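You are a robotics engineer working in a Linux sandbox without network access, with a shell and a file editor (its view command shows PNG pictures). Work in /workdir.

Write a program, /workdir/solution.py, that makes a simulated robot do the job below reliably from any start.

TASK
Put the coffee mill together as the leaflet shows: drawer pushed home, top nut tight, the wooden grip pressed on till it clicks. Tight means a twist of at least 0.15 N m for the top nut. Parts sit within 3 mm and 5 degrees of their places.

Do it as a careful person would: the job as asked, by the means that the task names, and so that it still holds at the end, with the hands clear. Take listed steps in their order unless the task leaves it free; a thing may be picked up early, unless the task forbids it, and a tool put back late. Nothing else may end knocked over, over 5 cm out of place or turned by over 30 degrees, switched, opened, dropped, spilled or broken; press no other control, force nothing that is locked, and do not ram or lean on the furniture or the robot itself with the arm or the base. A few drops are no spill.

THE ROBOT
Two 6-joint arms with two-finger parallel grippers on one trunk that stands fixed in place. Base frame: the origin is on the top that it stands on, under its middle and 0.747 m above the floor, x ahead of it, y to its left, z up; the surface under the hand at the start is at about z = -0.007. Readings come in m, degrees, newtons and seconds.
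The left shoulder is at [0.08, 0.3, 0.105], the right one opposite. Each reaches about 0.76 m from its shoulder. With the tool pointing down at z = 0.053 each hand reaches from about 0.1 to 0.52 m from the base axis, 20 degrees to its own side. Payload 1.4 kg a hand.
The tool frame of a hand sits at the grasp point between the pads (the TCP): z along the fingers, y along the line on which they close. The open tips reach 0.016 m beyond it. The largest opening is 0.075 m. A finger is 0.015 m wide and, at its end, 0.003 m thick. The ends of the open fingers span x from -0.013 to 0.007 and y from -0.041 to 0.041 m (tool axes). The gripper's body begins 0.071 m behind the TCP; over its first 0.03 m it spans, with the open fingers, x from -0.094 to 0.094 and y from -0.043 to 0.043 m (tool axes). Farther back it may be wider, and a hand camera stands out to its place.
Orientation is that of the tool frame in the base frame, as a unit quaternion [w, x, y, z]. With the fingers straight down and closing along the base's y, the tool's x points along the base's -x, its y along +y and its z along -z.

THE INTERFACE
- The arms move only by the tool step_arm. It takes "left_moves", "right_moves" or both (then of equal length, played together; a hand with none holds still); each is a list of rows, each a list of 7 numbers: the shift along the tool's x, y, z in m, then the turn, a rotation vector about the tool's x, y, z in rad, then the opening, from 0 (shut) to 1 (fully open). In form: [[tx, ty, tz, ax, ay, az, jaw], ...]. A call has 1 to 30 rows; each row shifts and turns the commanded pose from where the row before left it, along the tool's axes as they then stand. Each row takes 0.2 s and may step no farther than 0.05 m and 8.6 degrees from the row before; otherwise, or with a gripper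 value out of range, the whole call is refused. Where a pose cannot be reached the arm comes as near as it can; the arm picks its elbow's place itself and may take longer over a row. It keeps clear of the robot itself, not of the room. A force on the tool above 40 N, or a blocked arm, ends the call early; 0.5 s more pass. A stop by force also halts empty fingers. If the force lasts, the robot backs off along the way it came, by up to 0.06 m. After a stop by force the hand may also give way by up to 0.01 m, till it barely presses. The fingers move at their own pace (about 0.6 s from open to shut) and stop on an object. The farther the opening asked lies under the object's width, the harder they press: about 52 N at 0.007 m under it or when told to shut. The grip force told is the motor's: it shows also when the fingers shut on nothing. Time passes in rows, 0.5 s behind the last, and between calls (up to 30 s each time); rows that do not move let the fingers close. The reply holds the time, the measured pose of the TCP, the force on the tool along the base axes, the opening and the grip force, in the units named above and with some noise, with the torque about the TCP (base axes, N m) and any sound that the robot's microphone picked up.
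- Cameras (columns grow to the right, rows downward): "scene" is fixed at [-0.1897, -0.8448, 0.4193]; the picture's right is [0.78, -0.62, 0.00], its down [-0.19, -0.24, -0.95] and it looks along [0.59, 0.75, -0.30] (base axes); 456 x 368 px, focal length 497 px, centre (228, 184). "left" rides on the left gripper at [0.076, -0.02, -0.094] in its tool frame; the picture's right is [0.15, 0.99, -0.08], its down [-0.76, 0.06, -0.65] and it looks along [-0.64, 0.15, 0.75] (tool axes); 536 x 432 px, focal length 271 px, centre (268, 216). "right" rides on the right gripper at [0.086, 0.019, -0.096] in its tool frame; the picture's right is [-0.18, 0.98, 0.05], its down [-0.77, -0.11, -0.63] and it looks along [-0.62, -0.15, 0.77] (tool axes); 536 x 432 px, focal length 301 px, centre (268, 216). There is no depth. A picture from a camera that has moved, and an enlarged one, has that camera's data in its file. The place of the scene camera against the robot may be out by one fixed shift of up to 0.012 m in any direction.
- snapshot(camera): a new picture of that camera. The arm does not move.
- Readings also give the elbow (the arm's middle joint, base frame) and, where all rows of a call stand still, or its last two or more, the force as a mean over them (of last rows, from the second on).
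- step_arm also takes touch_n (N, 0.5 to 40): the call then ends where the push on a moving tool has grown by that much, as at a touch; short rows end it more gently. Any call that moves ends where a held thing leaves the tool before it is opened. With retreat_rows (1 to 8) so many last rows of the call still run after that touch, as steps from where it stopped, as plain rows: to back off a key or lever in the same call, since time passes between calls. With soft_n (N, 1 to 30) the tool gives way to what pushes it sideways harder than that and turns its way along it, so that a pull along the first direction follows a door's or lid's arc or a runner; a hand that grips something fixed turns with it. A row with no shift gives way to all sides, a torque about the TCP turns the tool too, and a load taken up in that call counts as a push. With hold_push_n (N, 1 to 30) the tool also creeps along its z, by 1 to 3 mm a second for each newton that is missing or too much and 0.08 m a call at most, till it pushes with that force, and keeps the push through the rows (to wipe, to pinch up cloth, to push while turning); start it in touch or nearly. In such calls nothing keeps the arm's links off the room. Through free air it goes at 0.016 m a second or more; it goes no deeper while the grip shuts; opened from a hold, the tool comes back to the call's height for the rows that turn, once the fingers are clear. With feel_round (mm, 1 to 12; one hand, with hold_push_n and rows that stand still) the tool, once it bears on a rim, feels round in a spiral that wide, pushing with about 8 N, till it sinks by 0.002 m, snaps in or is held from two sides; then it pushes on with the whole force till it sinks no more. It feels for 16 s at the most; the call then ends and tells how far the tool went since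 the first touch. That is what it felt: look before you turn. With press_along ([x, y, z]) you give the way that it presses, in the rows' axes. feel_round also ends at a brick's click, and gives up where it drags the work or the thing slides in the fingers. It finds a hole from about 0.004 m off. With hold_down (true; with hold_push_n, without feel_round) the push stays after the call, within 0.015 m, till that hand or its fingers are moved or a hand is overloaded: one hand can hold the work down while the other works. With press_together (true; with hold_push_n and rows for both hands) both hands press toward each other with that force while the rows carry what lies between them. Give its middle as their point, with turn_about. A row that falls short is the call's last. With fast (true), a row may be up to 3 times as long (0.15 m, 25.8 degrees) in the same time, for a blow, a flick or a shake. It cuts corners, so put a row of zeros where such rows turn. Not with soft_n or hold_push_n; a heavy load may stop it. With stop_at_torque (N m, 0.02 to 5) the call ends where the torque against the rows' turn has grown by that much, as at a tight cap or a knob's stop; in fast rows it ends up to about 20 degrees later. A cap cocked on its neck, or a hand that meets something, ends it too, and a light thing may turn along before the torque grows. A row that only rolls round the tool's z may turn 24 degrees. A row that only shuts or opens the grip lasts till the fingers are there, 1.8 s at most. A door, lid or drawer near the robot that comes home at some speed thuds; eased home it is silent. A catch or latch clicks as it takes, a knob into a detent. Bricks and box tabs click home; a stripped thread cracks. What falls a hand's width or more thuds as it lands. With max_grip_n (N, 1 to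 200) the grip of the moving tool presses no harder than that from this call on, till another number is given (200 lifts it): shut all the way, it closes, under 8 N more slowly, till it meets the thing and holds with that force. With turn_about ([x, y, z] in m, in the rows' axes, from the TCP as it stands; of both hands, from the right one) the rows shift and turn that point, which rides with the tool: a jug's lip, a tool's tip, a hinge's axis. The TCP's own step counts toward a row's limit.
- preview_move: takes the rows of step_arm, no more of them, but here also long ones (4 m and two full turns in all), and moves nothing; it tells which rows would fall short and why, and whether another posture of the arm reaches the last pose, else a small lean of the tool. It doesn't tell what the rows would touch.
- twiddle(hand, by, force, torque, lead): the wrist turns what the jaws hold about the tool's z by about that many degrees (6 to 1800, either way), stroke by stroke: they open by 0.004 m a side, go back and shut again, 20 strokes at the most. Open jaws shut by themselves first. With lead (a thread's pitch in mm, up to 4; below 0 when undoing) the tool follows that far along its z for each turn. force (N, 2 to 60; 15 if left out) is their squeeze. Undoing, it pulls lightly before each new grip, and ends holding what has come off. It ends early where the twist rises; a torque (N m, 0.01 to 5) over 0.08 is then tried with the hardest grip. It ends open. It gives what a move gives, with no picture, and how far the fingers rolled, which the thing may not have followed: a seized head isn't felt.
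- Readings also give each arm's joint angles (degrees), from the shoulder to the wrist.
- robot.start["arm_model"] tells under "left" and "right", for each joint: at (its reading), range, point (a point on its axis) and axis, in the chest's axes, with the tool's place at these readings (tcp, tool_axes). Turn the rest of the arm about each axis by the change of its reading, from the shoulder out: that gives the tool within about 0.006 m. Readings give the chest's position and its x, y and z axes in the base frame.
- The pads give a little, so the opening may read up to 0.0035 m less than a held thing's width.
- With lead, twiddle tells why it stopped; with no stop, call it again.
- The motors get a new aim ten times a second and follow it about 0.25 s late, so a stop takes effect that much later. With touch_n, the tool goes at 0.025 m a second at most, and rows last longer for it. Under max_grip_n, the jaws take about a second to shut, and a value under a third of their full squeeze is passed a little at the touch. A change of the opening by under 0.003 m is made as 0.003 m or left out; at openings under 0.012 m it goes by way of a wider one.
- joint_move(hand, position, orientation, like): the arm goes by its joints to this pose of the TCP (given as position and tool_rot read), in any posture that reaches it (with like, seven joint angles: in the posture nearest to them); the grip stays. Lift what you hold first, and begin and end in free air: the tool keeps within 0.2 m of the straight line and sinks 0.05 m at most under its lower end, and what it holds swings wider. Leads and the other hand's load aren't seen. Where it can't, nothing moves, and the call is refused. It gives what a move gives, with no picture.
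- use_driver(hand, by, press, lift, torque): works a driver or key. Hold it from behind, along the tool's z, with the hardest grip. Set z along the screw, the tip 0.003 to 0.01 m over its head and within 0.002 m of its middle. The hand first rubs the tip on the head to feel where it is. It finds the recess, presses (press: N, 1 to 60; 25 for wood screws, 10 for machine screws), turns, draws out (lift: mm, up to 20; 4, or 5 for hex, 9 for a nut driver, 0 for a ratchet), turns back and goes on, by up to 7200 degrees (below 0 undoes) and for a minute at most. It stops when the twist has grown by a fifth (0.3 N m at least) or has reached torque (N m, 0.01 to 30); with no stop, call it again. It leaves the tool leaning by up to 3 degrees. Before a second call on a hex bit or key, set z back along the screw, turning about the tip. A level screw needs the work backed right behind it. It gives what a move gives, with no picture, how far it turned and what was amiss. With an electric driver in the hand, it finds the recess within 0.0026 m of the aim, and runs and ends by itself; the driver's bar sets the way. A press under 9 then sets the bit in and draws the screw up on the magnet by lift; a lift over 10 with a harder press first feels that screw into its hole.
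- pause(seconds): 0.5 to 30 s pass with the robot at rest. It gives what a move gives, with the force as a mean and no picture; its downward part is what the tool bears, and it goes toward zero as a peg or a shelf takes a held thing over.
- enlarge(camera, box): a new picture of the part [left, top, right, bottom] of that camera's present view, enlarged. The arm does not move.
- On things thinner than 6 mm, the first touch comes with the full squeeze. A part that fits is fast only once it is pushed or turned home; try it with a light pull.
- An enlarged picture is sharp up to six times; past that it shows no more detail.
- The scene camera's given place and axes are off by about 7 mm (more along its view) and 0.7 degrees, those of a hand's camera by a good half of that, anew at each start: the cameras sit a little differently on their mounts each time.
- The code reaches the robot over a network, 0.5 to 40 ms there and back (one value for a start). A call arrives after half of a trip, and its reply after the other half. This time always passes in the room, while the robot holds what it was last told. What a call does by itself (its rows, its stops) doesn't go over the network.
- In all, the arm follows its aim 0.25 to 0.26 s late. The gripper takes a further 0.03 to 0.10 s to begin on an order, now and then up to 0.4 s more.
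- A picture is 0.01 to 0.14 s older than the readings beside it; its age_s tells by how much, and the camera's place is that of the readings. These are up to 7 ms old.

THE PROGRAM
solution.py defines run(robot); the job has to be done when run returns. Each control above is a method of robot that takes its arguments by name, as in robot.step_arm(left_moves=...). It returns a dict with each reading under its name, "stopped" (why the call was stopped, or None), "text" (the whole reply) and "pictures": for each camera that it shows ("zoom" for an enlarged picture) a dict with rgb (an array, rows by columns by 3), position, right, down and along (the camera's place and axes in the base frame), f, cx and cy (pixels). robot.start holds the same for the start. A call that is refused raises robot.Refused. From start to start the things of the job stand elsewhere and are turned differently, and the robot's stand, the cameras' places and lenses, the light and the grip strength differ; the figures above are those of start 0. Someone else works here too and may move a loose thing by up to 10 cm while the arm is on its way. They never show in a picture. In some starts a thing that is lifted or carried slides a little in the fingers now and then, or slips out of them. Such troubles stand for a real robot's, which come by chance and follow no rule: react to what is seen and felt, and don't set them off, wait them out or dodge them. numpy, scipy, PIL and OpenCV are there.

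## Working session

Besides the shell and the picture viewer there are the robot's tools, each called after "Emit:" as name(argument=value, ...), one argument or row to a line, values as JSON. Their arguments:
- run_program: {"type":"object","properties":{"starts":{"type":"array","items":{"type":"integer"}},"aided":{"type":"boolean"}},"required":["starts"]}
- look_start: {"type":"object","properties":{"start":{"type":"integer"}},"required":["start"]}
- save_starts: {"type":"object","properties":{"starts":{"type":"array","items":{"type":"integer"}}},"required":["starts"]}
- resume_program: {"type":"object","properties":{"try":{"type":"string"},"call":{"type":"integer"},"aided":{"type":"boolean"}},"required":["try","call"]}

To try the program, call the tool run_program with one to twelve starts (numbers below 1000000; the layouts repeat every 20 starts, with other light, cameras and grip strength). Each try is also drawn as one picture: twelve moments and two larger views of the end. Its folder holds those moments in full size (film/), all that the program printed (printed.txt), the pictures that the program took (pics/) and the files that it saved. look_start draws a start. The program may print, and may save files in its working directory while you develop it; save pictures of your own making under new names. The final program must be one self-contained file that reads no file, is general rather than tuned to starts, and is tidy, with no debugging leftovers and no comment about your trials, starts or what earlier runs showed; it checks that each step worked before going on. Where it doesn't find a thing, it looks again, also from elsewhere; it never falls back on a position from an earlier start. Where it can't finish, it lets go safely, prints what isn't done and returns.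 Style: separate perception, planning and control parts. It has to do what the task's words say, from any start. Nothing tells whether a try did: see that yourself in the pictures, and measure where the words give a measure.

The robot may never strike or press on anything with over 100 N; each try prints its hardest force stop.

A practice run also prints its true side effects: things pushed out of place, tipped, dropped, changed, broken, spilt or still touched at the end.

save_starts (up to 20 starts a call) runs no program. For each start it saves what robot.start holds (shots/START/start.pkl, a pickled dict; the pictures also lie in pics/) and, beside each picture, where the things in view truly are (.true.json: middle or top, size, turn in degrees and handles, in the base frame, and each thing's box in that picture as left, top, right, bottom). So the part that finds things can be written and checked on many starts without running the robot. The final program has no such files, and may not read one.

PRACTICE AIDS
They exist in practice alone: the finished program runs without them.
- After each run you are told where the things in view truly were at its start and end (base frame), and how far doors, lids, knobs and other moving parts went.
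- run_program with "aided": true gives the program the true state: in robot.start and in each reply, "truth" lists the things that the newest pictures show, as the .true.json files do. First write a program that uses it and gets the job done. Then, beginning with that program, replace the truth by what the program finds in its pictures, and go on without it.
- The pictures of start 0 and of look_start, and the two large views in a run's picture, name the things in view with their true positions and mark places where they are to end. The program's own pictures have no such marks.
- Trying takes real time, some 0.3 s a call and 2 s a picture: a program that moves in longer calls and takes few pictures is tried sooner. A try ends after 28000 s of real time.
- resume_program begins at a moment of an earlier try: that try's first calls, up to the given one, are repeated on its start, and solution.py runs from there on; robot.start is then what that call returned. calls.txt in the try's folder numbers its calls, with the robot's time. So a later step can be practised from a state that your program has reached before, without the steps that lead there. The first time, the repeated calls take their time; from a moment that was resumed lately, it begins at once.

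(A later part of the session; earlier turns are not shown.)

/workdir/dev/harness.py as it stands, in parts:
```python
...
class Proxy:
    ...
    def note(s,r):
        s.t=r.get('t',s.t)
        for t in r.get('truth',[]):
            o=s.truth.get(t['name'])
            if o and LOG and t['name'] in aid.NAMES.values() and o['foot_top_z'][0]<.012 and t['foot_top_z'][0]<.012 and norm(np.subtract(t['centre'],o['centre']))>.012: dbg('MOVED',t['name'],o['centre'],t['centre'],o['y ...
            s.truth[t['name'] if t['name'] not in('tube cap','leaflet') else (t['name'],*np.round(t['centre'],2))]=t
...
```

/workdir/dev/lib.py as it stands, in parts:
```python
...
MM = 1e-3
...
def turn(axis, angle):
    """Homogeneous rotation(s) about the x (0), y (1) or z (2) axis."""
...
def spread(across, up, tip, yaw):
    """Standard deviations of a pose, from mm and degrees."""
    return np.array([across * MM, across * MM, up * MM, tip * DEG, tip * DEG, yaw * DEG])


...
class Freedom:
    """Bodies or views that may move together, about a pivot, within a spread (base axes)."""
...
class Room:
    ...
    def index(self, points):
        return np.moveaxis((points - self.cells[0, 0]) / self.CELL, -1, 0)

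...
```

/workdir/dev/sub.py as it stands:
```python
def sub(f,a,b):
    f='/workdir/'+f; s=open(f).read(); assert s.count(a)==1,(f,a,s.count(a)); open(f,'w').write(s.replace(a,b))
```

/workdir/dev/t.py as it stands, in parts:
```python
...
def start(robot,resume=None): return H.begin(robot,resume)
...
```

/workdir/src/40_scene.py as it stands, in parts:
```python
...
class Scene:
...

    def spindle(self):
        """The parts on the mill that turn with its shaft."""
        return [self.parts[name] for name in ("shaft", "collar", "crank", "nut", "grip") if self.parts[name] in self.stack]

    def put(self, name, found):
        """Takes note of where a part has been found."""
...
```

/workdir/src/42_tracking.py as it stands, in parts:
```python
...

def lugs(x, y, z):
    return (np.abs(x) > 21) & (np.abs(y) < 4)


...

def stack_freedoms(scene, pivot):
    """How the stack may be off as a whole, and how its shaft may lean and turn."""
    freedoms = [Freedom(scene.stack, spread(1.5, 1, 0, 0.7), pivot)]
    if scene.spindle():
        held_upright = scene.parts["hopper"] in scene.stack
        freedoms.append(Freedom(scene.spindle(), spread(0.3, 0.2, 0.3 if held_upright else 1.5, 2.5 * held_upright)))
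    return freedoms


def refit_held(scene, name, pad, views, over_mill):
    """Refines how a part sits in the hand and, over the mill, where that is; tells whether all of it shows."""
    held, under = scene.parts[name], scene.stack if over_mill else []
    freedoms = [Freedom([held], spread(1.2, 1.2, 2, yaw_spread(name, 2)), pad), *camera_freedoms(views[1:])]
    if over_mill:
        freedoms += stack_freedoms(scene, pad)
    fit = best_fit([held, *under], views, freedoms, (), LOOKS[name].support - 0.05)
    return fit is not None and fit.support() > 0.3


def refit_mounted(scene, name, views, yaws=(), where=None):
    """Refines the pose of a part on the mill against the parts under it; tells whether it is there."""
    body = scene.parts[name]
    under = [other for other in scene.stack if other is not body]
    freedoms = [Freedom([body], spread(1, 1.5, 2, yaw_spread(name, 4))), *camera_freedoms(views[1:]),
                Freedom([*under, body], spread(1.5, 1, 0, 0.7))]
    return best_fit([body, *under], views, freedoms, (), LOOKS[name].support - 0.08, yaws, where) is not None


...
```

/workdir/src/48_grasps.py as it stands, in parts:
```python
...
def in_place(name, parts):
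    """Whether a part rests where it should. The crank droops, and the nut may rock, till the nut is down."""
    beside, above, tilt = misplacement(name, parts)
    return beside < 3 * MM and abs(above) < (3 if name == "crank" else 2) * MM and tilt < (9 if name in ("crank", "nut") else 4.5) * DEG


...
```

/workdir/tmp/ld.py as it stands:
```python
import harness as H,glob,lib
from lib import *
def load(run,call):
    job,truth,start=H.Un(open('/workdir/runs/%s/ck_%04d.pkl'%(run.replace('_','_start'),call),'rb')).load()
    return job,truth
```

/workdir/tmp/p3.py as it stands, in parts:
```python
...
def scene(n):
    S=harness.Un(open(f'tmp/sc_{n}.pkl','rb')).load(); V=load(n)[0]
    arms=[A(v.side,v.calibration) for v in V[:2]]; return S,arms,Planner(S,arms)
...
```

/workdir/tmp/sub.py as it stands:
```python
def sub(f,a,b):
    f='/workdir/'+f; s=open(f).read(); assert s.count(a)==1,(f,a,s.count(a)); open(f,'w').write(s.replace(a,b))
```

```bash
cd /workdir && ./py - <<'E'
from sub import sub
f='src/42_tracking.py'
sub(f,'''def stack_freedoms(scene, pivot):
    """How the stack may be off as a whole, and how its shaft may lean and turn."""
    freedoms = [Freedom(scene.stack, spread(1.5, 1, 0, 0.7), pivot)]
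    if scene.spindle():
        held_upright = scene.parts["hopper"] in scene.stack
        freedoms.append(Freedom(scene.spindle(), spread(0.3, 0.2, 0.3 if held_upright else 1.5, 2.5 * held_upright)))
    return freedoms
''','''def stack_freedoms(scene, stack, pivot):
    """How the mill may be off with all that is on it, and how its shaft may lean and turn."""
    freedoms = [Freedom(stack, spread(1.5, 1, 0, 0.7), pivot)]
    spindle = [scene.parts[name] for name in SPINDLE if scene.parts[name] in stack]
    if spindle:
        held_upright = scene.parts["hopper"] in stack
        freedoms.append(Freedom(spindle, spread(0.3, 0.2, 0.3 if held_upright else 1.5, 2.5 * held_upright)))
    return freedoms
''')
sub(f,'stack_freedoms(scene, pad)','stack_freedoms(scene, under, pad)')
sub(f,'''                Freedom([*under, body], spread(1.5, 1, 0, 0.7))]''','''                *stack_freedoms(scene, [*under, body], None)]''')
sub(f,'''def lugs(''','''SPINDLE = ("shaft", "collar", "crank", "nut", "grip")  # the parts that turn together


def lugs(''')
sub('src/40_scene.py','''    def spindle(self):
        """The parts on the mill that turn with its shaft."""
        return [self.parts[name] for name in ("shaft", "collar", "crank", "nut", "grip") if self.parts[name] in self.stack]

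''','')
sub('src/48_grasps.py','return beside < 3 * MM and','return beside < 4 * MM and')
sub('dev/harness.py',"o['foot_top_z'][0]<.012 and t['foot_top_z'][0]<.012","o['foot_top_z'][0]<.012 and abs(t['foot_top_z'][0]-o['foot_top_z'][0])<.0015 and abs(t['foot_top_z'][0]-s.truth.get('mill body',t)['foot_top_z'][0])<.002")
E
python3 build.py; ./st "until='tighten',attempts=5"; python3 - <<'E'
import sys; sys.path.insert(0,'/workdir/dev'); sys.path.insert(0,'/workdir/tmp')
from ld import *
import pickle
job,_=load('037_1',251)
for n,o in (('planner',job.planner.tools),('room',job.scene.room),('arms',job.arms[0].calibration)): print(n,len(pickle.dumps(o))/1e6)
E
cat src/36_room.py src/34_search.py
```

```text
planner 8.414375
room 21.149499
arms 0.00069
# ---------------------------------------------------------------------------
# Perception: everything but the mill's parts
# ---------------------------------------------------------------------------

def disc(radius):
    steps = np.arange(-int(radius), int(radius) + 1)
    return np.hypot(*np.meshgrid(steps, steps)) <= radius


def boards(points):
    """Points that fill each flat, upright thing on which many of the given points lie."""
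    points = points[points[:, 2] > 0.05]
    labels = connected_components(cdist(points, points) < 0.06, directed=False)[1]
    filled = [np.zeros((0, 3))]
    for label in np.flatnonzero(np.bincount(labels) >= 25):
        group = points[labels == label]
        for tolerance in (30 * MM, 12 * MM, 6 * MM):
            middle = group.mean(0)
            normal = np.linalg.svd(group - middle, full_matrices=False)[2][2]
            off = np.abs((group - middle) @ normal)
            group = group[off <= max(tolerance, np.median(off))]
        if np.median(off) < 3 * MM and abs(normal[2]) < 0.8:
            level = unit(np.cross(normal, UP))
            axes = np.array([level, np.cross(level, normal)])
            flat = (group - middle) @ axes.T
            area = np.array([flat.min(0) - [0.02, 0.08], flat.max(0) + 0.02])
            filled.append(middle + ground_cells(area, 4 * MM)[..., :2].reshape(-1, 2) @ axes)
    return np.vstack(filled)


class Room:
    """Where the table is bare, and how high things may stand elsewhere."""
    CELL = 5 * MM

    def __init__(self, views, points, parts):
        self.cells = ground_cells(WORK_AREA, self.CELL)
        strengths = []
        for view in views:
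            mask, pixels = view.open_area(), view.project(self.cells)[0]
            for body in parts:
                view.blank(mask, body.skin(), 4)
            steep = norm(self.cells - view.pose[:3, 3], axis=-1) < 2.6 * view.pose[2, 3]
            strength = np.sqrt(sample(gradients(view), pixels)[..., ::2].sum(-1))
            strengths.append(np.where(steep & (sample(mask, pixels) == 255), strength, np.inf))
        rank = (0.35 * np.isfinite(strengths).sum(0, keepdims=True)).astype(int)
        self.busy = np.take_along_axis(np.sort(strengths, axis=0), rank, 0)[0] > 4
        self.table = np.zeros_like(self.busy)
        points = points[np.min([body.distance(points) for body in parts], axis=0) > 20 * MM]
        self.points = np.vstack([points[(cdist(points, points) < 0.04).sum(1) > 3], boards(points)])
        self.admit(parts)

    def admit(self, parts):
        """Takes the ground under some parts for bare table, and works out the maps."""
        for body in parts:
            self.table |= self.footprint(body.skin())
        from_parts = ndimage.distance_transform_edt(~self.table) * self.CELL
        busy = self.busy & (from_parts > 14 * MM)
        solid = ndimage.binary_opening(ndimage.binary_closing(busy, disc(2.5)), disc(2.3))
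        busy &= solid | (from_parts > 35 * MM)  # thin streaks beside a part are its shadow
        labels = ndimage.label(busy, np.ones((3, 3)))[0]
        busy &= np.bincount(labels.ravel())[labels] > 8
        labels = ndimage.label(~(busy | ndimage.binary_closing(busy, disc(2.5))) | self.table)[0]
        bare = np.isin(labels, labels[self.table])
        inside = ndimage.distance_transform_edt(~bare) * self.CELL
        self.heights = np.where(bare, 0, np.clip(1.4 * (inside - 15 * MM), 20 * MM, 0.25))
        rows, columns, _ = self.index(self.points).round().astype(int)
        within = (rows >= 0) & (rows < bare.shape[0]) & (columns >= 0) & (columns < bare.shape[1])
        np.maximum.at(self.heights, (rows[within], columns[within]), self.points[within, 2])
        feet = [base[:3, 3] + [0, 0.1 * SIDES[side], 0] for side, base in ARM_BASES.items()]
        surely_table = self.footprint(np.vstack([self.cells[self.table], feet]))
        self.space = np.minimum(ndimage.distance_transform_edt(self.heights < 8 * MM),
                                16 - ndimage.distance_transform_edt(~surely_table) + ndimage.distance_transform_edt(surely_table)) * self.CELL
        free = np.arange(0, 0.45, self.CELL) >= self.heights[..., None] - 2 * MM
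        self.field = (ndimage.distance_transform_edt(free) * self.CELL).astype(np.float32) - 2 * MM

    def index(self, points):
        return np.moveaxis((points - self.cells[0, 0]) / self.CELL, -1, 0)

    def footprint(self, points):
        hull = cv2.convexHull(self.index(points)[1::-1].T.round().astype(np.int32))
        return cv2.fillConvexPoly(np.zeros(self.busy.shape, np.uint8), hull, 1) > 0

    def distance(self, points):
        return ndimage.map_coordinates(self.field, self.index(points), order=1, mode="nearest")

    def bare(self, spots):
        """How far the table is bare all round each spot."""
        return ndimage.map_coordinates(self.space, self.index(spots)[:2], order=1)
# ---------------------------------------------------------------------------
# Perception: searching the table
#
# All pictures are projected onto level planes. An edge that truly lies in such
# a plane falls on the same place from everywhere, so it stands out in their mean.
# ---------------------------------------------------------------------------

CELL, LAYER = 2.5 * MM, 4 * MM
WORK_AREA = np.array([[-0.1, -0.75], [0.75, 0.75]])


def ground_cells(area, cell):
    return np.stack(np.meshgrid(*(np.arange(low, high, cell) for low, high in area.T), 0, indexing="ij"), -1)[:, :, 0]


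def edges_from_above(view, reach=1.5, size=401):
    """A picture's edges as a camera that looks straight down would see them.

    Per pixel: the edge's merit times the cosine and the sine of twice its angle, and a weight that is in both.
    """
    if "from above" not in view.cache:
        slopes = np.linspace(-reach, reach, size)
        rays = np.stack(np.meshgrid(slopes, slopes, -1, indexing="ij"), -1)[:, :, 0]
        pixels, _ = view.project(view.pose[:3, 3] + rays)
        xx, xy, yy = sample(gradients(view), pixels).transpose(2, 0, 1)
        u, v = (np.gradient(pixels, axis=0) + 1j * np.gradient(pixels, axis=1)).transpose(2, 0, 1)
        strength = np.maximum(np.sqrt(np.hypot(xx - yy, 2 * xy)) - 1.5, 0)
        weight = (sample(view.open_area(), pixels) == 255) / (rays ** 2).sum(-1)
        edge = np.exp(1j * np.angle(xx * u * u + 2 * xy * u * v + yy * v * v)) * strength / (strength + 3) * weight
        view.cache["from above"] = np.dstack([edge.real, edge.imag, weight]).astype(np.float32)
    return view.cache["from above"], (size - 1) / (2 * reach)


class EdgeVolume:
    """The level edges over an area of the table, layer by layer."""

    def __init__(self, views, area):
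        self.views, self.cells, self.layers = views, ground_cells(area, CELL), {}

    def layer(self, index):
        if index not in self.layers:
            total = 0
            for view in self.views:
                edges, focal = edges_from_above(view)
                height = max(view.pose[2, 3] - index * LAYER, 0.02)
                corner = (self.cells[0, 0] - view.pose[:3, 3])[1::-1] * focal / height + len(edges) // 2
                warp = np.c_[np.eye(2) * CELL * focal / height, corner]
                total += cv2.warpAffine(edges, warp, self.cells.shape[1::-1], flags=cv2.INTER_LINEAR | cv2.WARP_INVERSE_MAP)
            self.layers[index] = cv2.GaussianBlur(total[..., :2] / (total[..., 2:] + 0.3), (0, 0), 0.6)
        return self.layers[index]

    def candidates(self, body, yaws, count=14):
        """The likeliest poses for a body that rests on the face on which it rests now."""
        middle = body.middle() * [1, 1, 0]
        points, tangents = level_edges(body)
        border = int(norm((points - middle)[:, :2], axis=1).max() / CELL) + 2
        heights, which = np.unique(np.round(points[:, 2] / LAYER).astype(int), return_inverse=True)
        volume = np.pad([self.layer(k).view(np.complex64)[..., 0] for k in heights], [(0, 0)] + [(border, border)] * 2)
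        width = volume.shape[2]
        inner = np.arange(volume[0].size).reshape(-1, width)[border:-border, border:-border].ravel()
        best, best_yaw = np.zeros(len(inner)), np.zeros(len(inner))
        for yaw in yaws:
            steps = np.round(apply(turn(2, yaw), points - middle)[:, :2] / CELL).astype(int)
            offsets = which * volume[0].size + steps @ [width, 1]
            factors = np.exp(-2j * (heading(tangents) + yaw + np.pi / 2)).astype(np.complex64)
            live, score = inner, np.zeros(len(inner), np.float32)
            for summed, (offset, factor) in enumerate(zip(offsets, factors), 1):
                score += (volume.take(live + offset) * factor).real
                if summed in (12, 40):
                    live, score = live[score > 0.07 * summed], score[score > 0.07 * summed]
            at = np.searchsorted(inner, live)
            best_yaw[at[score > best[at]]] = yaw
            best[at] = np.maximum(best[at], score)
        poses, cells, least = [], self.cells.reshape(-1, 3), 0.55 * best.max()
        while len(poses) < count and best.max() > least:
            k = best.argmax()
            poses.append(shift(cells[k]) @ turn(2, best_yaw[k]) @ shift(-middle) @ body.pose)
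            best[norm(cells - cells[k], axis=1) < border * CELL] = 0
        return poses


def level_edges(body, count=160):
    """Points and tangents on a body's level edges, drawn by how well they show from above."""
    edges = moved_edges(body.pose, body.shape.edges * np.r_[[body.scale] * 3, [1] * 11])
    edges = edges[np.abs(edges[:, 5]) < 0.35]
    points = edges[:, :3] + (edges[:, 13:] + 0.3 * MM) * unit(edges[:, 6:9] + edges[:, 9:12])
    weights = np.zeros(len(edges))
    for sight in apply(turn(2, np.arange(8) * np.pi / 4 + 0.1), [0.3, 0, 0.7]):
        first, second = edges[:, 6:9] @ sight > 0, edges[:, 9:12] @ sight > 0
        shows = (first != second) + 0.4 * (first & second & (edges[:, 12] > 0) & (edges[:, 13] == 0))
        weights += shows * ~body.hides(points, body.pose[:3, 3] + sight)
    pick = np.searchsorted(np.cumsum(weights) / weights.sum(), (np.arange(count) + 0.5) / count)
    pick = np.random.default_rng(0).permutation(pick)
    return points[pick], edges[pick, 3:6]


def nearest_views(views, point, count=10):
    showing = [view for view in views if sample(view.open_area(), view.project([[point]])[0])[0, 0] == 255]
    return sorted(showing, key=lambda view: norm(view.pose[:3, 3] - point))[:count]


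def tint(body, views):
    """A body's brightness, redness and yellowness against the table around it, as log ratios."""
    middle = body.middle()
    inner = middle + 0.6 * (body.skin() - middle)
    around = middle * [1, 1, 0] + apply(turn(2, ALL_ROUND), [norm(body.corners()[0] - middle) + 15 * MM, 0, 0])
    colours = [[np.median(sample(view.rgb, view.project(points[None])[0])[0], axis=0) + 5.0
                for points in (inner, around)] for view in views]
    red, green, blue = np.median([np.log(own / table) for own, table in colours], axis=0)
    return np.array([green, red - green, green - blue])
```

Emit:
run_program(
  starts=[0,2,3,4],
  aided=true,
)

```text
start 0: the program ran to its end; ended at 702 s after 536 calls; force stops 0; side effects: none; picture: runs/038_start0/film.png
truly, at the start (base frame, m): mill body middle [0.412, -0.075, 0.045], turned 159.0 degrees; mill drawer middle [0.343, 0.163, 0.01], turned -42.0 degrees; burr shaft middle [0.37, -0.214, 0.069], turned -174.0 degrees; copper hopper middle [0.199, 0.221, 0.024], turned -7.0 degrees; hopper lid middle [0.43, 0.118, 0.004], turned -86.0 degrees; thrust collar middle [0.252, -0.242, -0.002], turned 132.0 degrees; crank middle [0.547, -0.366, 0.007], turned 50.0 degrees; top nut middle [0.186, -0.192, 0.002], turned -6.0 degrees; crank grip middle [0.44, -0.197, 0.005], turned -75.0 degrees; tube cap middle [0.43, 0.337, 0.001], turned -117.0 degrees; tube cap middle [0.35, 0.349, 0.001], turned -94.0 degrees; burr holder middle [0.37, -0.214, 0.005], turned -82.0 degrees; tube cap middle [0.472, 0.397, 0.001], turned -89.0 degrees; tube cap middle [0.358, 0.425, 0.001], turned -103.0 degrees; tube cap middle [0.418, 0.435, 0.001], turned -97.0 degrees; tube cap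 middle [0.215, 0.449, 0.001], turned -136.0 degrees
truly, at the end (base frame, m): mill body middle [0.256, -0.035, 0.045], turned -135.0 degrees; mill drawer middle [0.247, -0.026, 0.022], turned -134.0 degrees; burr shaft middle [0.255, -0.035, 0.123], turned -78.0 degrees; ring burr middle [0.255, -0.034, 0.094], turned 45.0 degrees; copper hopper middle [0.256, -0.035, 0.114], turned 37.0 degrees; hopper lid middle [0.256, -0.035, 0.15], turned -42.0 degrees; thrust collar middle [0.256, -0.035, 0.166], turned -123.0 degrees; crank middle [0.247, 0.006, 0.183], turned 102.0 degrees; top nut middle [0.256, -0.034, 0.198], turned 94.0 degrees; crank grip middle [0.447, -0.196, 0.005], turned -11.0 degrees; burr holder middle [0.369, -0.215, 0.005], turned -82.0 degrees; tube cap middle [0.35, 0.349, 0.001], turned -94.0 degrees; tube cap middle [0.235, 0.353, 0.001], turned -117.0 degrees; tube cap middle [0.43, 0.337, 0.001], turned -117.0 degrees; leaflet middle [0.629, -0.036, 0.136], turned -89.0 degrees; tube cap middle [0.358, 0.425, 0.001], turned -103.0 degrees
To put the drawer in: an arm was stopped in row 6 (right hand): the held thing left the tool; the commanded pose is now the measured one.
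536 calls 731s

start 2: the program ran to its end; ended at 586 s after 486 calls; force stops 0; side effects: none; picture: runs/038_start2/film.png
truly, at the start (base frame, m): mill body middle [0.383, -0.052, 0.042], turned -95.0 degrees; mill drawer middle [0.258, 0.168, 0.009], turned 95.0 degrees; burr shaft middle [0.476, -0.204, 0.066], turned 147.0 degrees; ring burr middle [0.55, -0.306, 0.002], turned 27.0 degrees; copper hopper middle [0.493, 0.301, 0.022], turned -176.0 degrees; hopper lid middle [0.397, 0.146, 0.003], turned -41.0 degrees; thrust collar middle [0.246, 0.09, -0.003], turned 84.0 degrees; crank middle [0.284, -0.327, 0.006], turned -64.0 degrees; top nut middle [0.293, -0.246, 0.001], turned -157.0 degrees; crank grip middle [0.333, -0.174, 0.004], turned -64.0 degrees; tube cap middle [0.401, 0.367, 0.001], turned -77.0 degrees; burr holder middle [0.476, -0.204, 0.004], turned -100.0 degrees; tube cap middle [0.471, 0.397, 0.001], turned -96.0 degrees; tube cap middle [0.285, 0.416, 0.001], turned -58.0 degrees; tube cap middle [0.51, 0.445, 0.001], turned -71.0 degrees; tube cap middle [0.443, 0.48, 0.001], turned -129.0 degrees
truly, at the end (base frame, m): mill body middle [0.277, -0.03, 0.042], turned -60.0 degrees; burr shaft middle [0.276, -0.031, 0.118], turned -180.0 degrees; copper hopper middle [0.276, -0.031, 0.109], turned 116.0 degrees; hopper lid middle [0.276, -0.031, 0.144], turned -117.0 degrees; thrust collar middle [0.276, -0.031, 0.16], turned 128.0 degrees; crank middle [0.256, -0.066, 0.175], turned -120.0 degrees; top nut middle [0.275, -0.032, 0.191], turned 159.0 degrees; burr holder middle [0.477, -0.204, 0.004], turned -100.0 degrees; tube cap middle [0.401, 0.367, 0.001], turned -77.0 degrees; leaflet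 middle [0.638, -0.022, 0.121], turned -96.0 degrees; tube cap middle [0.285, 0.416, 0.001], turned -58.0 degrees; tube cap middle [0.471, 0.397, 0.001], turned -96.0 degrees
486 calls 647s

start 3: the program ran to its end; ended at 659 s after 531 calls; force stops 0; side effects: none; picture: runs/038_start3/film.png
truly, at the start (base frame, m): mill body middle [0.396, 0.009, 0.045], turned -122.0 degrees; mill drawer middle [0.409, 0.199, 0.011], turned -109.0 degrees; burr shaft middle [0.416, -0.127, 0.07], turned -121.0 degrees; ring burr middle [0.238, -0.173, 0.003], turned -74.0 degrees; copper hopper middle [0.24, 0.298, 0.024], turned -49.0 degrees; hopper lid middle [0.311, -0.119, 0.004], turned -61.0 degrees; crank middle [0.331, -0.317, 0.007], turned -80.0 degrees; top nut middle [0.4, -0.249, 0.002], turned -21.0 degrees; crank grip middle [0.356, -0.211, 0.005], turned -1.0 degrees; tube cap middle [0.434, 0.398, 0.001], turned -106.0 degrees; tube cap middle [0.365, 0.416, 0.001], turned -57.0 degrees; burr holder middle [0.416, -0.127, 0.005], turned -75.0 degrees; tube cap middle [0.347, 0.475, 0.001], turned -62.0 degrees; tube cap middle [0.397, 0.509, 0.001], turned -91.0 degrees; tube cap middle [0.485, 0.522, 0.001], turned -75.0 degrees; tube cap middle [0.245, 0.498, 0.001], turned -148.0 degrees
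truly, at the end (base frame, m): mill body middle [0.261, 0.027, 0.045], turned -46.0 degrees; mill drawer middle [0.251, 0.018, 0.022], turned -45.0 degrees; burr shaft middle [0.261, 0.026, 0.124], turned -60.0 degrees; copper hopper middle [0.26, 0.027, 0.115], turned -136.0 degrees; hopper lid middle [0.26, 0.026, 0.151], turned -136.0 degrees; thrust collar middle [0.26, 0.026, 0.168], turned 175.0 degrees; crank middle [0.302, 0.026, 0.185], turned 0.0 degrees; top nut middle [0.261, 0.026, 0.199], turned 98.0 degrees; crank grip middle [0.356, -0.211, 0.005], turned -1.0 degrees; burr holder middle [0.417, -0.126, 0.005], turned -75.0 degrees; leaflet middle [0.622, 0.021, 0.135], turned -92.0 degrees; tube cap middle [0.365, 0.416, 0.001], turned -57.0 degrees; tube cap middle [0.434, 0.398, 0.001], turned -106.0 degrees; tube cap middle [0.241, 0.414, 0.001], turned -123.0 degrees; tube cap middle [0.347, 0.475, 0.001], turned -62.0 degrees; tube cap middle [0.245, 0.498, 0.001], turned -148.0 degrees
531 calls 703s

start 4: the program ran to its end; ended at 677 s after 513 calls; force stops 0; side effects: none; picture: runs/038_start4/film.png
truly, at the start (base frame, m): mill body middle [0.225, -0.097, 0.044], turned 3.0 degrees; mill drawer middle [0.262, 0.084, 0.009], turned -67.0 degrees; burr shaft middle [0.418, -0.194, 0.068], turned -130.0 degrees; ring burr middle [0.281, -0.294, 0.002], turned -36.0 degrees; copper hopper middle [0.389, 0.242, 0.022], turned 164.0 degrees; hopper lid middle [0.424, 0.004, 0.003], turned -70.0 degrees; thrust collar middle [0.408, -0.27, -0.003], turned -62.0 degrees; crank middle [0.464, -0.414, 0.006], turned 3.0 degrees; top nut middle [0.341, -0.266, 0.001], turned 165.0 degrees; crank grip middle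 [0.337, -0.183, 0.004], turned -108.0 degrees; tube cap middle [0.485, 0.323, 0.0], turned -87.0 degrees; burr holder middle [0.418, -0.194, 0.004], turned -82.0 degrees; tube cap middle [0.415, 0.401, 0.0], turned -107.0 degrees; tube cap middle [0.305, 0.366, 0.0], turned -141.0 degrees; tube cap middle [0.549, 0.326, 0.0], turned -119.0 degrees; tube cap middle [0.395, 0.463, 0.0], turned -110.0 degrees
truly, at the end (base frame, m): mill body middle [0.252, 0.026, 0.044], turned -45.0 degrees; mill drawer middle [0.243, 0.016, 0.021], turned -45.0 degrees; burr shaft middle [0.25, 0.025, 0.122], turned -2.0 degrees; ring burr middle [0.251, 0.026, 0.093], turned 136.0 degrees; copper hopper middle [0.25, 0.025, 0.113], turned 120.0 degrees; hopper lid middle [0.25, 0.025, 0.149], turned -67.0 degrees; thrust collar middle [0.25, 0.025, 0.166], turned -120.0 degrees; crank middle [0.272, 0.06, 0.183], turned 58.0 degrees; top nut middle [0.249, 0.025, 0.198], turned -59.0 degrees; crank grip middle [0.343, -0.185, 0.004], turned -44.0 degrees; tube cap middle [0.305, 0.366, 0.0], turned -141.0 degrees; tube cap middle [0.485, 0.323, 0.0], turned -87.0 degrees; burr holder middle [0.42, -0.193, 0.004], turned -82.0 degrees; tube cap middle [0.415, 0.401, 0.0], turned -107.0 degrees; tube cap middle [0.549, 0.326, 0.0], turned -119.0 degrees; tube cap middle [0.3, 0.457, 0.0], turned -121.0 degrees
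To put the drawer in: the mill isn't where it was.
513 calls 734s
```

```bash
cd /workdir && cat > sm <<'E'
#!/usr/bin/env python3
"""compact summary of runs: sm 038 [start...]"""
import sys,glob,re
for d in sorted(glob.glob('/workdir/runs/%s*'%sys.argv[1].replace('_','_start'))):
    out=[];low=[];F=[]
    for l in open(d+'/log.txt'):
        w=l.replace('[',' ').replace(']',' ').split()
        if len(w)<3: continue
        k=w[2]
        if k=='take': out.append('\n %s %s%s %.1f'%(w[0],w[3],w[4][0].upper(),float(w[5])))
        elif k=='out': out.append('o%.0f'%float(w[3]))
        elif k=='seat': out.append('s%.1f'%float(w[5]))
        elif k=='placed': out.append('P(%s)'%' '.join(w[4:7]))
        elif k=='TROUBLE': out.append('!!%s %s'%(w[0],' '.join(w[3:])[:70]))
        elif k=='MOVED': out.append('<%s MOVED %s>'%(w[0],' '.join(w[3:]).replace(',','')))
        elif k=='TEXT' and 'stopped' not in l: out.append('{%s}'%' '.join(w[3:]))
        elif k=='flats': out.append('flats %.0f'%((float(w[3])-float(w[w.index('yaw')+1])+30)%60-30) if 'yaw' in w else '')
        elif k=='stroke': out.append(('\n strokes ' if w[3]=='1' else '')+'%d'%round(100*float(w[4])))
        elif k=='hard': out.append(('|' if w[3]=='1' else '')+'h%d'%round(100*float(w[4])))
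        elif k=='squeeze': out.append('q%s:%.1f'%(w[3],float(w[4])))
        elif k=='fit' and float(w[5])<.5: low.append('%s:%s %s'%(w[0],w[4],w[5]))
    print(d[-12:],' '.join(out)); print(' low',', '.join(low[:14]))
E
chmod +x sm; ./sm 038
```

```text
s/038_start0 
 73 ringR 1.2 !!86 an arm was stopped in row 6 (right hand): the held thing left the tool 
 108 ringR 1.1 
 132 millR 0.5 
 152 drawerL 2.2 
 179 drawerL 0.0 o110 o104 o93 o70 o36 o36 o-1 
 244 shaftR 0.0 s1.0 P(0.2 1.1 0.5) 
 280 ringR 2.4 s0.1 P(0.9 -0. 1.3) 
 323 hopperL 0.0 s0.4 P(0.8 0.1 0.1) 
 365 lidL 0.3 s1.0 P(1.6 0.1 0.2) 
 412 collarR 0.3 s0.2 P(0.7 0.1 0.1) flats -2 
 461 crankR 0.8 s0.2 P(0.9 1.3 6.2) 
 506 nutR 0.3 s-0.4 P(1.6 -0.3 1.7)
 low 
s/038_start2 
 74 millR 0.5 
 100 drawerL 3.1 
 125 drawerR 1.9 o110 o104 o93 o71 o35 o34 o-1 
 185 shaftR 0.0 s0.9 P(0.2 0.9 0.3) 
 228 ringR 2.7 s0.9 P(0.6 0.3 0.1) 
 268 hopperL 0.0 s-0.1 P(0.8 0. 0.1) 
 313 lidL 0.3 s0.6 P(1.2 -0.1 0.3) 
 358 collarL 0.3 s0.1 P(1.8 -0.2 0.2) flats 0 
 408 crankR 0.3 s0.1 P(1.1 0.8 5.3) 
 447 nutR 0.2 s0.6 P(1.4 0.6 0.8)
 low 
s/038_start3 
 74 collarL 1.6 
 100 millL 0.8 
 125 drawerL 2.9 
 149 drawerL 1.1 o108 o101 o96 o97 o96 o70 o41 o42 o-1 
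 227 shaftR 0.0 s1.2 P(0.3 0.9 0.4) 
 264 ringR 1.7 s0.2 P(0.6 -0. 0.2) 
 316 hopperL 0.0 s0.5 P(0.2 -0.2 0.3) 
 364 lidR 0.3 s4.1 s0.2 P(1.4 -0.3 0.5) 
 418 collarL 0.3 s-0.3 P(0.2 -0.3 0.5) flats 0 
 469 crankR 0.3 s-0.4 P(1.5 0.8 6.3) 
 502 nutR 0.3 s-1.5 P(1.6 -1.4 1.1)
 low 
s/038_start4 
 73 drawerL 3.9 
 98 millR 0.5 <99 MOVED mill body 0.225 -0.097 0.044 0.166 -0.121 0.044 3.00 2.00> !!102 the mill isn't where it was 
 126 millR 0.5 
 152 drawerL 1.1 o108 o103 o93 o73 o44 o44 o-1 
 222 shaftR 0.0 s0.5 P(0.3 0.4 0.3) 
 256 ringR 1.7 s-0.1 P(0.6 -0.2 0.1) 
 296 hopperL 0.0 s0.5 P(0.6 0.1 0.2) 
 333 lidL 0.9 s5.4 s0.2 P(1.6 0.1 0.) 
 383 collarR 0.3 s0.4 P(1.1 0. 0.2) flats 0 
 432 crankR 0.3 s0.1 P(1.2 1.4 6.2) 
 473 nutR 0.3 s-0.5 P(0.8 -0.3 0.1)
 low 102:mill 0.13
```

```bash
cd /workdir && cat src/10_geometry.py | sed -n 1,95p; grep -n "class Body" -A48 src/20_solids.py
```

```text
# ---------------------------------------------------------------------------
# Geometry and kinematics
# ---------------------------------------------------------------------------

DEG = np.pi / 180
MM = 1e-3
UP = np.array([0.0, 0.0, 1.0])
ALL_ROUND = np.arange(0, 360, 15) * DEG
SIDES = {"left": 1.0, "right": -1.0}


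def turn(axis, angle):
    """Homogeneous rotation(s) about the x (0), y (1) or z (2) axis."""
    angle = np.asarray(angle, float)
    out = np.zeros(angle.shape + (4, 4))
    i, j = (axis + 1) % 3, (axis + 2) % 3
    out[..., axis, axis] = out[..., 3, 3] = 1
    out[..., i, i] = out[..., j, j] = np.cos(angle)
    out[..., j, i] = np.sin(angle)
    out[..., i, j] = -out[..., j, i]
    return out


def shift(offset):
    """Homogeneous translation(s)."""
    offset = np.asarray(offset, float)
    out = np.broadcast_to(np.eye(4), offset.shape[:-1] + (4, 4)).copy()
    out[..., :3, 3] = offset
    return out


def lifted(pose, height):
    return shift(np.multiply.outer(height, UP)) @ pose


def about(point, motion):
    """The same motion, but with its turn taken about a point."""
    return shift(point) @ motion @ shift(-point)


def inverse(pose):
    out = np.zeros_like(pose)
    out[..., :3, :3] = np.swapaxes(pose[..., :3, :3], -1, -2)
    out[..., :3, 3:] = -out[..., :3, :3] @ pose[..., :3, 3:]
    out[..., 3, 3] = 1
    return out


def apply(pose, points):
    """Points (n, 3) or one point, carried by one pose or a stack of poses."""
    points = np.asarray(points, float)
    if points.ndim == 1:
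        return pose[..., :3, :3] @ points + pose[..., :3, 3]
    return points @ np.swapaxes(pose[..., :3, :3], -1, -2) + pose[..., None, :3, 3]


def from_twist(twist):
    """Pose from a shift and a rotation vector."""
    out = shift(twist[:3])
    out[:3, :3] = cv2.Rodrigues(np.array(twist[3:6], float))[0]
    return out


def to_twist(pose):
    return np.r_[pose[:3, 3], Rotation.from_matrix(pose[:3, :3]).as_rotvec()]


def pose_error(pose, goal, point):
    """The shift of a point that rides on a pose, and the turn, that bring the pose to a goal."""
    motion = goal @ inverse(pose)
    return np.r_[apply(motion, point) - point, to_twist(motion)[3:]]


def unit(vector):
    return vector / np.maximum(norm(vector, axis=-1, keepdims=True), 1e-12)


def wrap(angle, period=2 * np.pi):
    return (angle + period / 2) % period - period / 2


def heading(vector):
    return np.arctan2(vector[..., 1], vector[..., 0])


def lean(pose):
    """Angle between a pose's z axis and the vertical."""
    return np.arccos(np.clip(pose[..., 2, 2], -1, 1))


def aligned(pose, axis):
    """The pose turned the shortest way, about its origin, till its z axis is `axis`."""
    cross = np.cross(pose[:3, 2], axis)
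    angle = np.arctan2(norm(cross), pose[:3, 2] @ axis)
    out = pose.copy()
149:class Body:
150-    """A shape at some pose and scale."""
151-    shape: Shape
152-    pose: np.ndarray
153-    scale: float = 1.0
154-
155-    def at(self, pose):
156-        return Body(self.shape, pose, self.scale)
157-
158-    def point(self, local_mm):
159-        return apply(self.pose, np.array(local_mm, float) * MM * self.scale)
160-
161-    def middle(self):
162-        return apply(self.pose, (self.shape.low + self.shape.high) / 2 * self.scale)
163-
164-    def skin(self):
165-        """Points spread evenly over the body."""
166-        return apply(self.pose, self.shape.skin * self.scale)
167-
168-    def corners(self):
169-        return apply(self.pose, np.array(list(itertools.product(*zip(self.shape.low, self.shape.high)))) * self.scale)
170-
171-    def distance(self, points):
172-        return self.shape.distance((points - self.pose[:3, 3]) @ self.pose[:3, :3] / self.scale) * self.scale
173-
174-    def hides(self, points, eye):
175-        """Which of the points this body hides from the eye."""
176-        start = apply(inverse(self.pose), points) / self.scale
177-        way = apply(inverse(self.pose), eye) / self.scale - start
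178-        length, way = norm(way, axis=1), unit(way) + 1e-12
179-        low, high = (self.shape.low - start) / way, (self.shape.high - start) / way
180-        gone = np.maximum(np.minimum(low, high).max(1), 0)
181-        end = np.minimum(np.maximum(low, high).min(1), length)
182-        hidden, live = np.zeros(len(points), bool), np.flatnonzero(gone < end)
183-        for count in range(45):
184-            if not len(live):
185-                break
186-            free = self.shape.distance(start[live] + gone[live, None] * way[live])
187-            hidden[live] = free < 0
188-            gone[live] += np.maximum(free, (0.6 + 0.08 * count) * MM)
189-            live = live[(free >= 0) & (gone[live] < end[live])]
190-        return hidden
```

```bash
cd /workdir && awk '$1>=166 && $1<=197' runs/038_start3/log.txt | sed -E 's/  */ /g; s/\[ /[/g; s/ \]/]/g; s/ [0-9]+s / /; s/([ [-])0\.([0-9])/\1.\2/g; s/-?0\.([] ])/0\1/g' | cut -c1-130 | grep -v "pulse\|fit"; ./ev 038_0 80 110 'r at|candidate' | cut -c1-110 | head -20
```

```text
166 out 108.42 TRUE drawer c=[-1.4 -124.2 33.5] yaw 0 tilt 1 z [14. 51.]
166 trim 0 [5.3 1.1 -.5 -.6 -.2 .1]
167 trim 1 [-.9 1.1 .5 -.1 -.2 -.2]
168 trim 2 [-.6 .4 .3 -.3 -.2 -.4]
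170 out 100.87 TRUE drawer c=[3.5 -116.4 32.5] yaw 1 tilt 0 z [14. 50]
170 trim 0 [-.8 1.5 .7 -.5 -.2 -.5]
171 trim 1 [-.4 0 .8 -.8 -.3 -.5]
172 trim 2 [.2 .4 .3 -.8 0 -.5]
172 trim 0 [3.1 3.2 .3 -.8 0 -.5]
173 trim 1 [.5 .6 0 -1.2 -.1 -.6]
174 trim 0 [3. 3.3 -.2 -1.2 -.1 -.6]
175 trim 1 [1.8 1.4 1. -1.3 -1.1 -.6]
178 out 96.34 TRUE drawer c=[2. -112.2 32.5] yaw 1 tilt 2 z [13. 50]
178 trim 0 [-2.8 -3.2 1. -.9 -1.1 -.8]
179 trim 1 [-.2 .7 -.1 -.6 -.1 -.1]
179 trim 0 [2.7 3.5 -.1 -.6 -.1 -.1]
180 trim 1 [.2 1.5 .5 -.7 -.7 -.3]
181 trim 0 [3.3 3.9 .4 -.8 -.7 -.6]
182 trim 1 [1.7 3. 1. -.8 -1. -.5]
185 out 96.54 TRUE drawer c=[2.7 -112.8 32.5] yaw 0 tilt 1 z [13. 50]
185 trim 0 [-3.7 -2. 1. -.7 -1. -.4]
186 trim 1 [0 .4 -.3 -.8 .1 0]
186 trim 0 [2.9 3.2 -.3 -.8 .1 0]
187 trim 1 [1.4 1.5 .6 -.8 -.8 -.1]
188 trim 0 [4. 4.2 .2 -.8 -.5 -.5]
189 trim 1 [2.8 3. 1.5 -.8 -1.3 -.4]
192 out 96.46 TRUE drawer c=[2. -112.2 32.5] yaw 0 tilt 2 z [13. 50]
192 trim 0 [-3.1 -2.7 1.1 -.9 -1.2 -.5]
193 trim 1 [.4 -1.5 -.3 -1.3 -.2 -.1]
194 trim 2 [.3 -.1 -.2 -1. -.1 0]
194 trim 0 [3.2 2.7 -.2 -1. -.1 0]
195 trim 1 [1.2 .3 .5 -1.2 -.8 -.1]
196 trim 0 [3.8 3. .5 -1.2 -.8 -.1]
197 trim 1 [2.6 2. .8 -1.3 -.9 -.4]
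86 TEXT stopped in row 6 (right hand): the held thing left the tool; the commanded pose is now the measured on
86 TROUBLE an arm was stopped in row 6 (right hand): the held thing left the tool; the commanded pose is now t
86 MARK put the drawer in
106 candidate ring [281. -13.6 10.6] .49 .00 
106 search ring .49 [281.1 -13.5 10]
106 site [255. -30 0] -135.00 cost 3.71 inf ['ring']
108 take ring right 1.12
```

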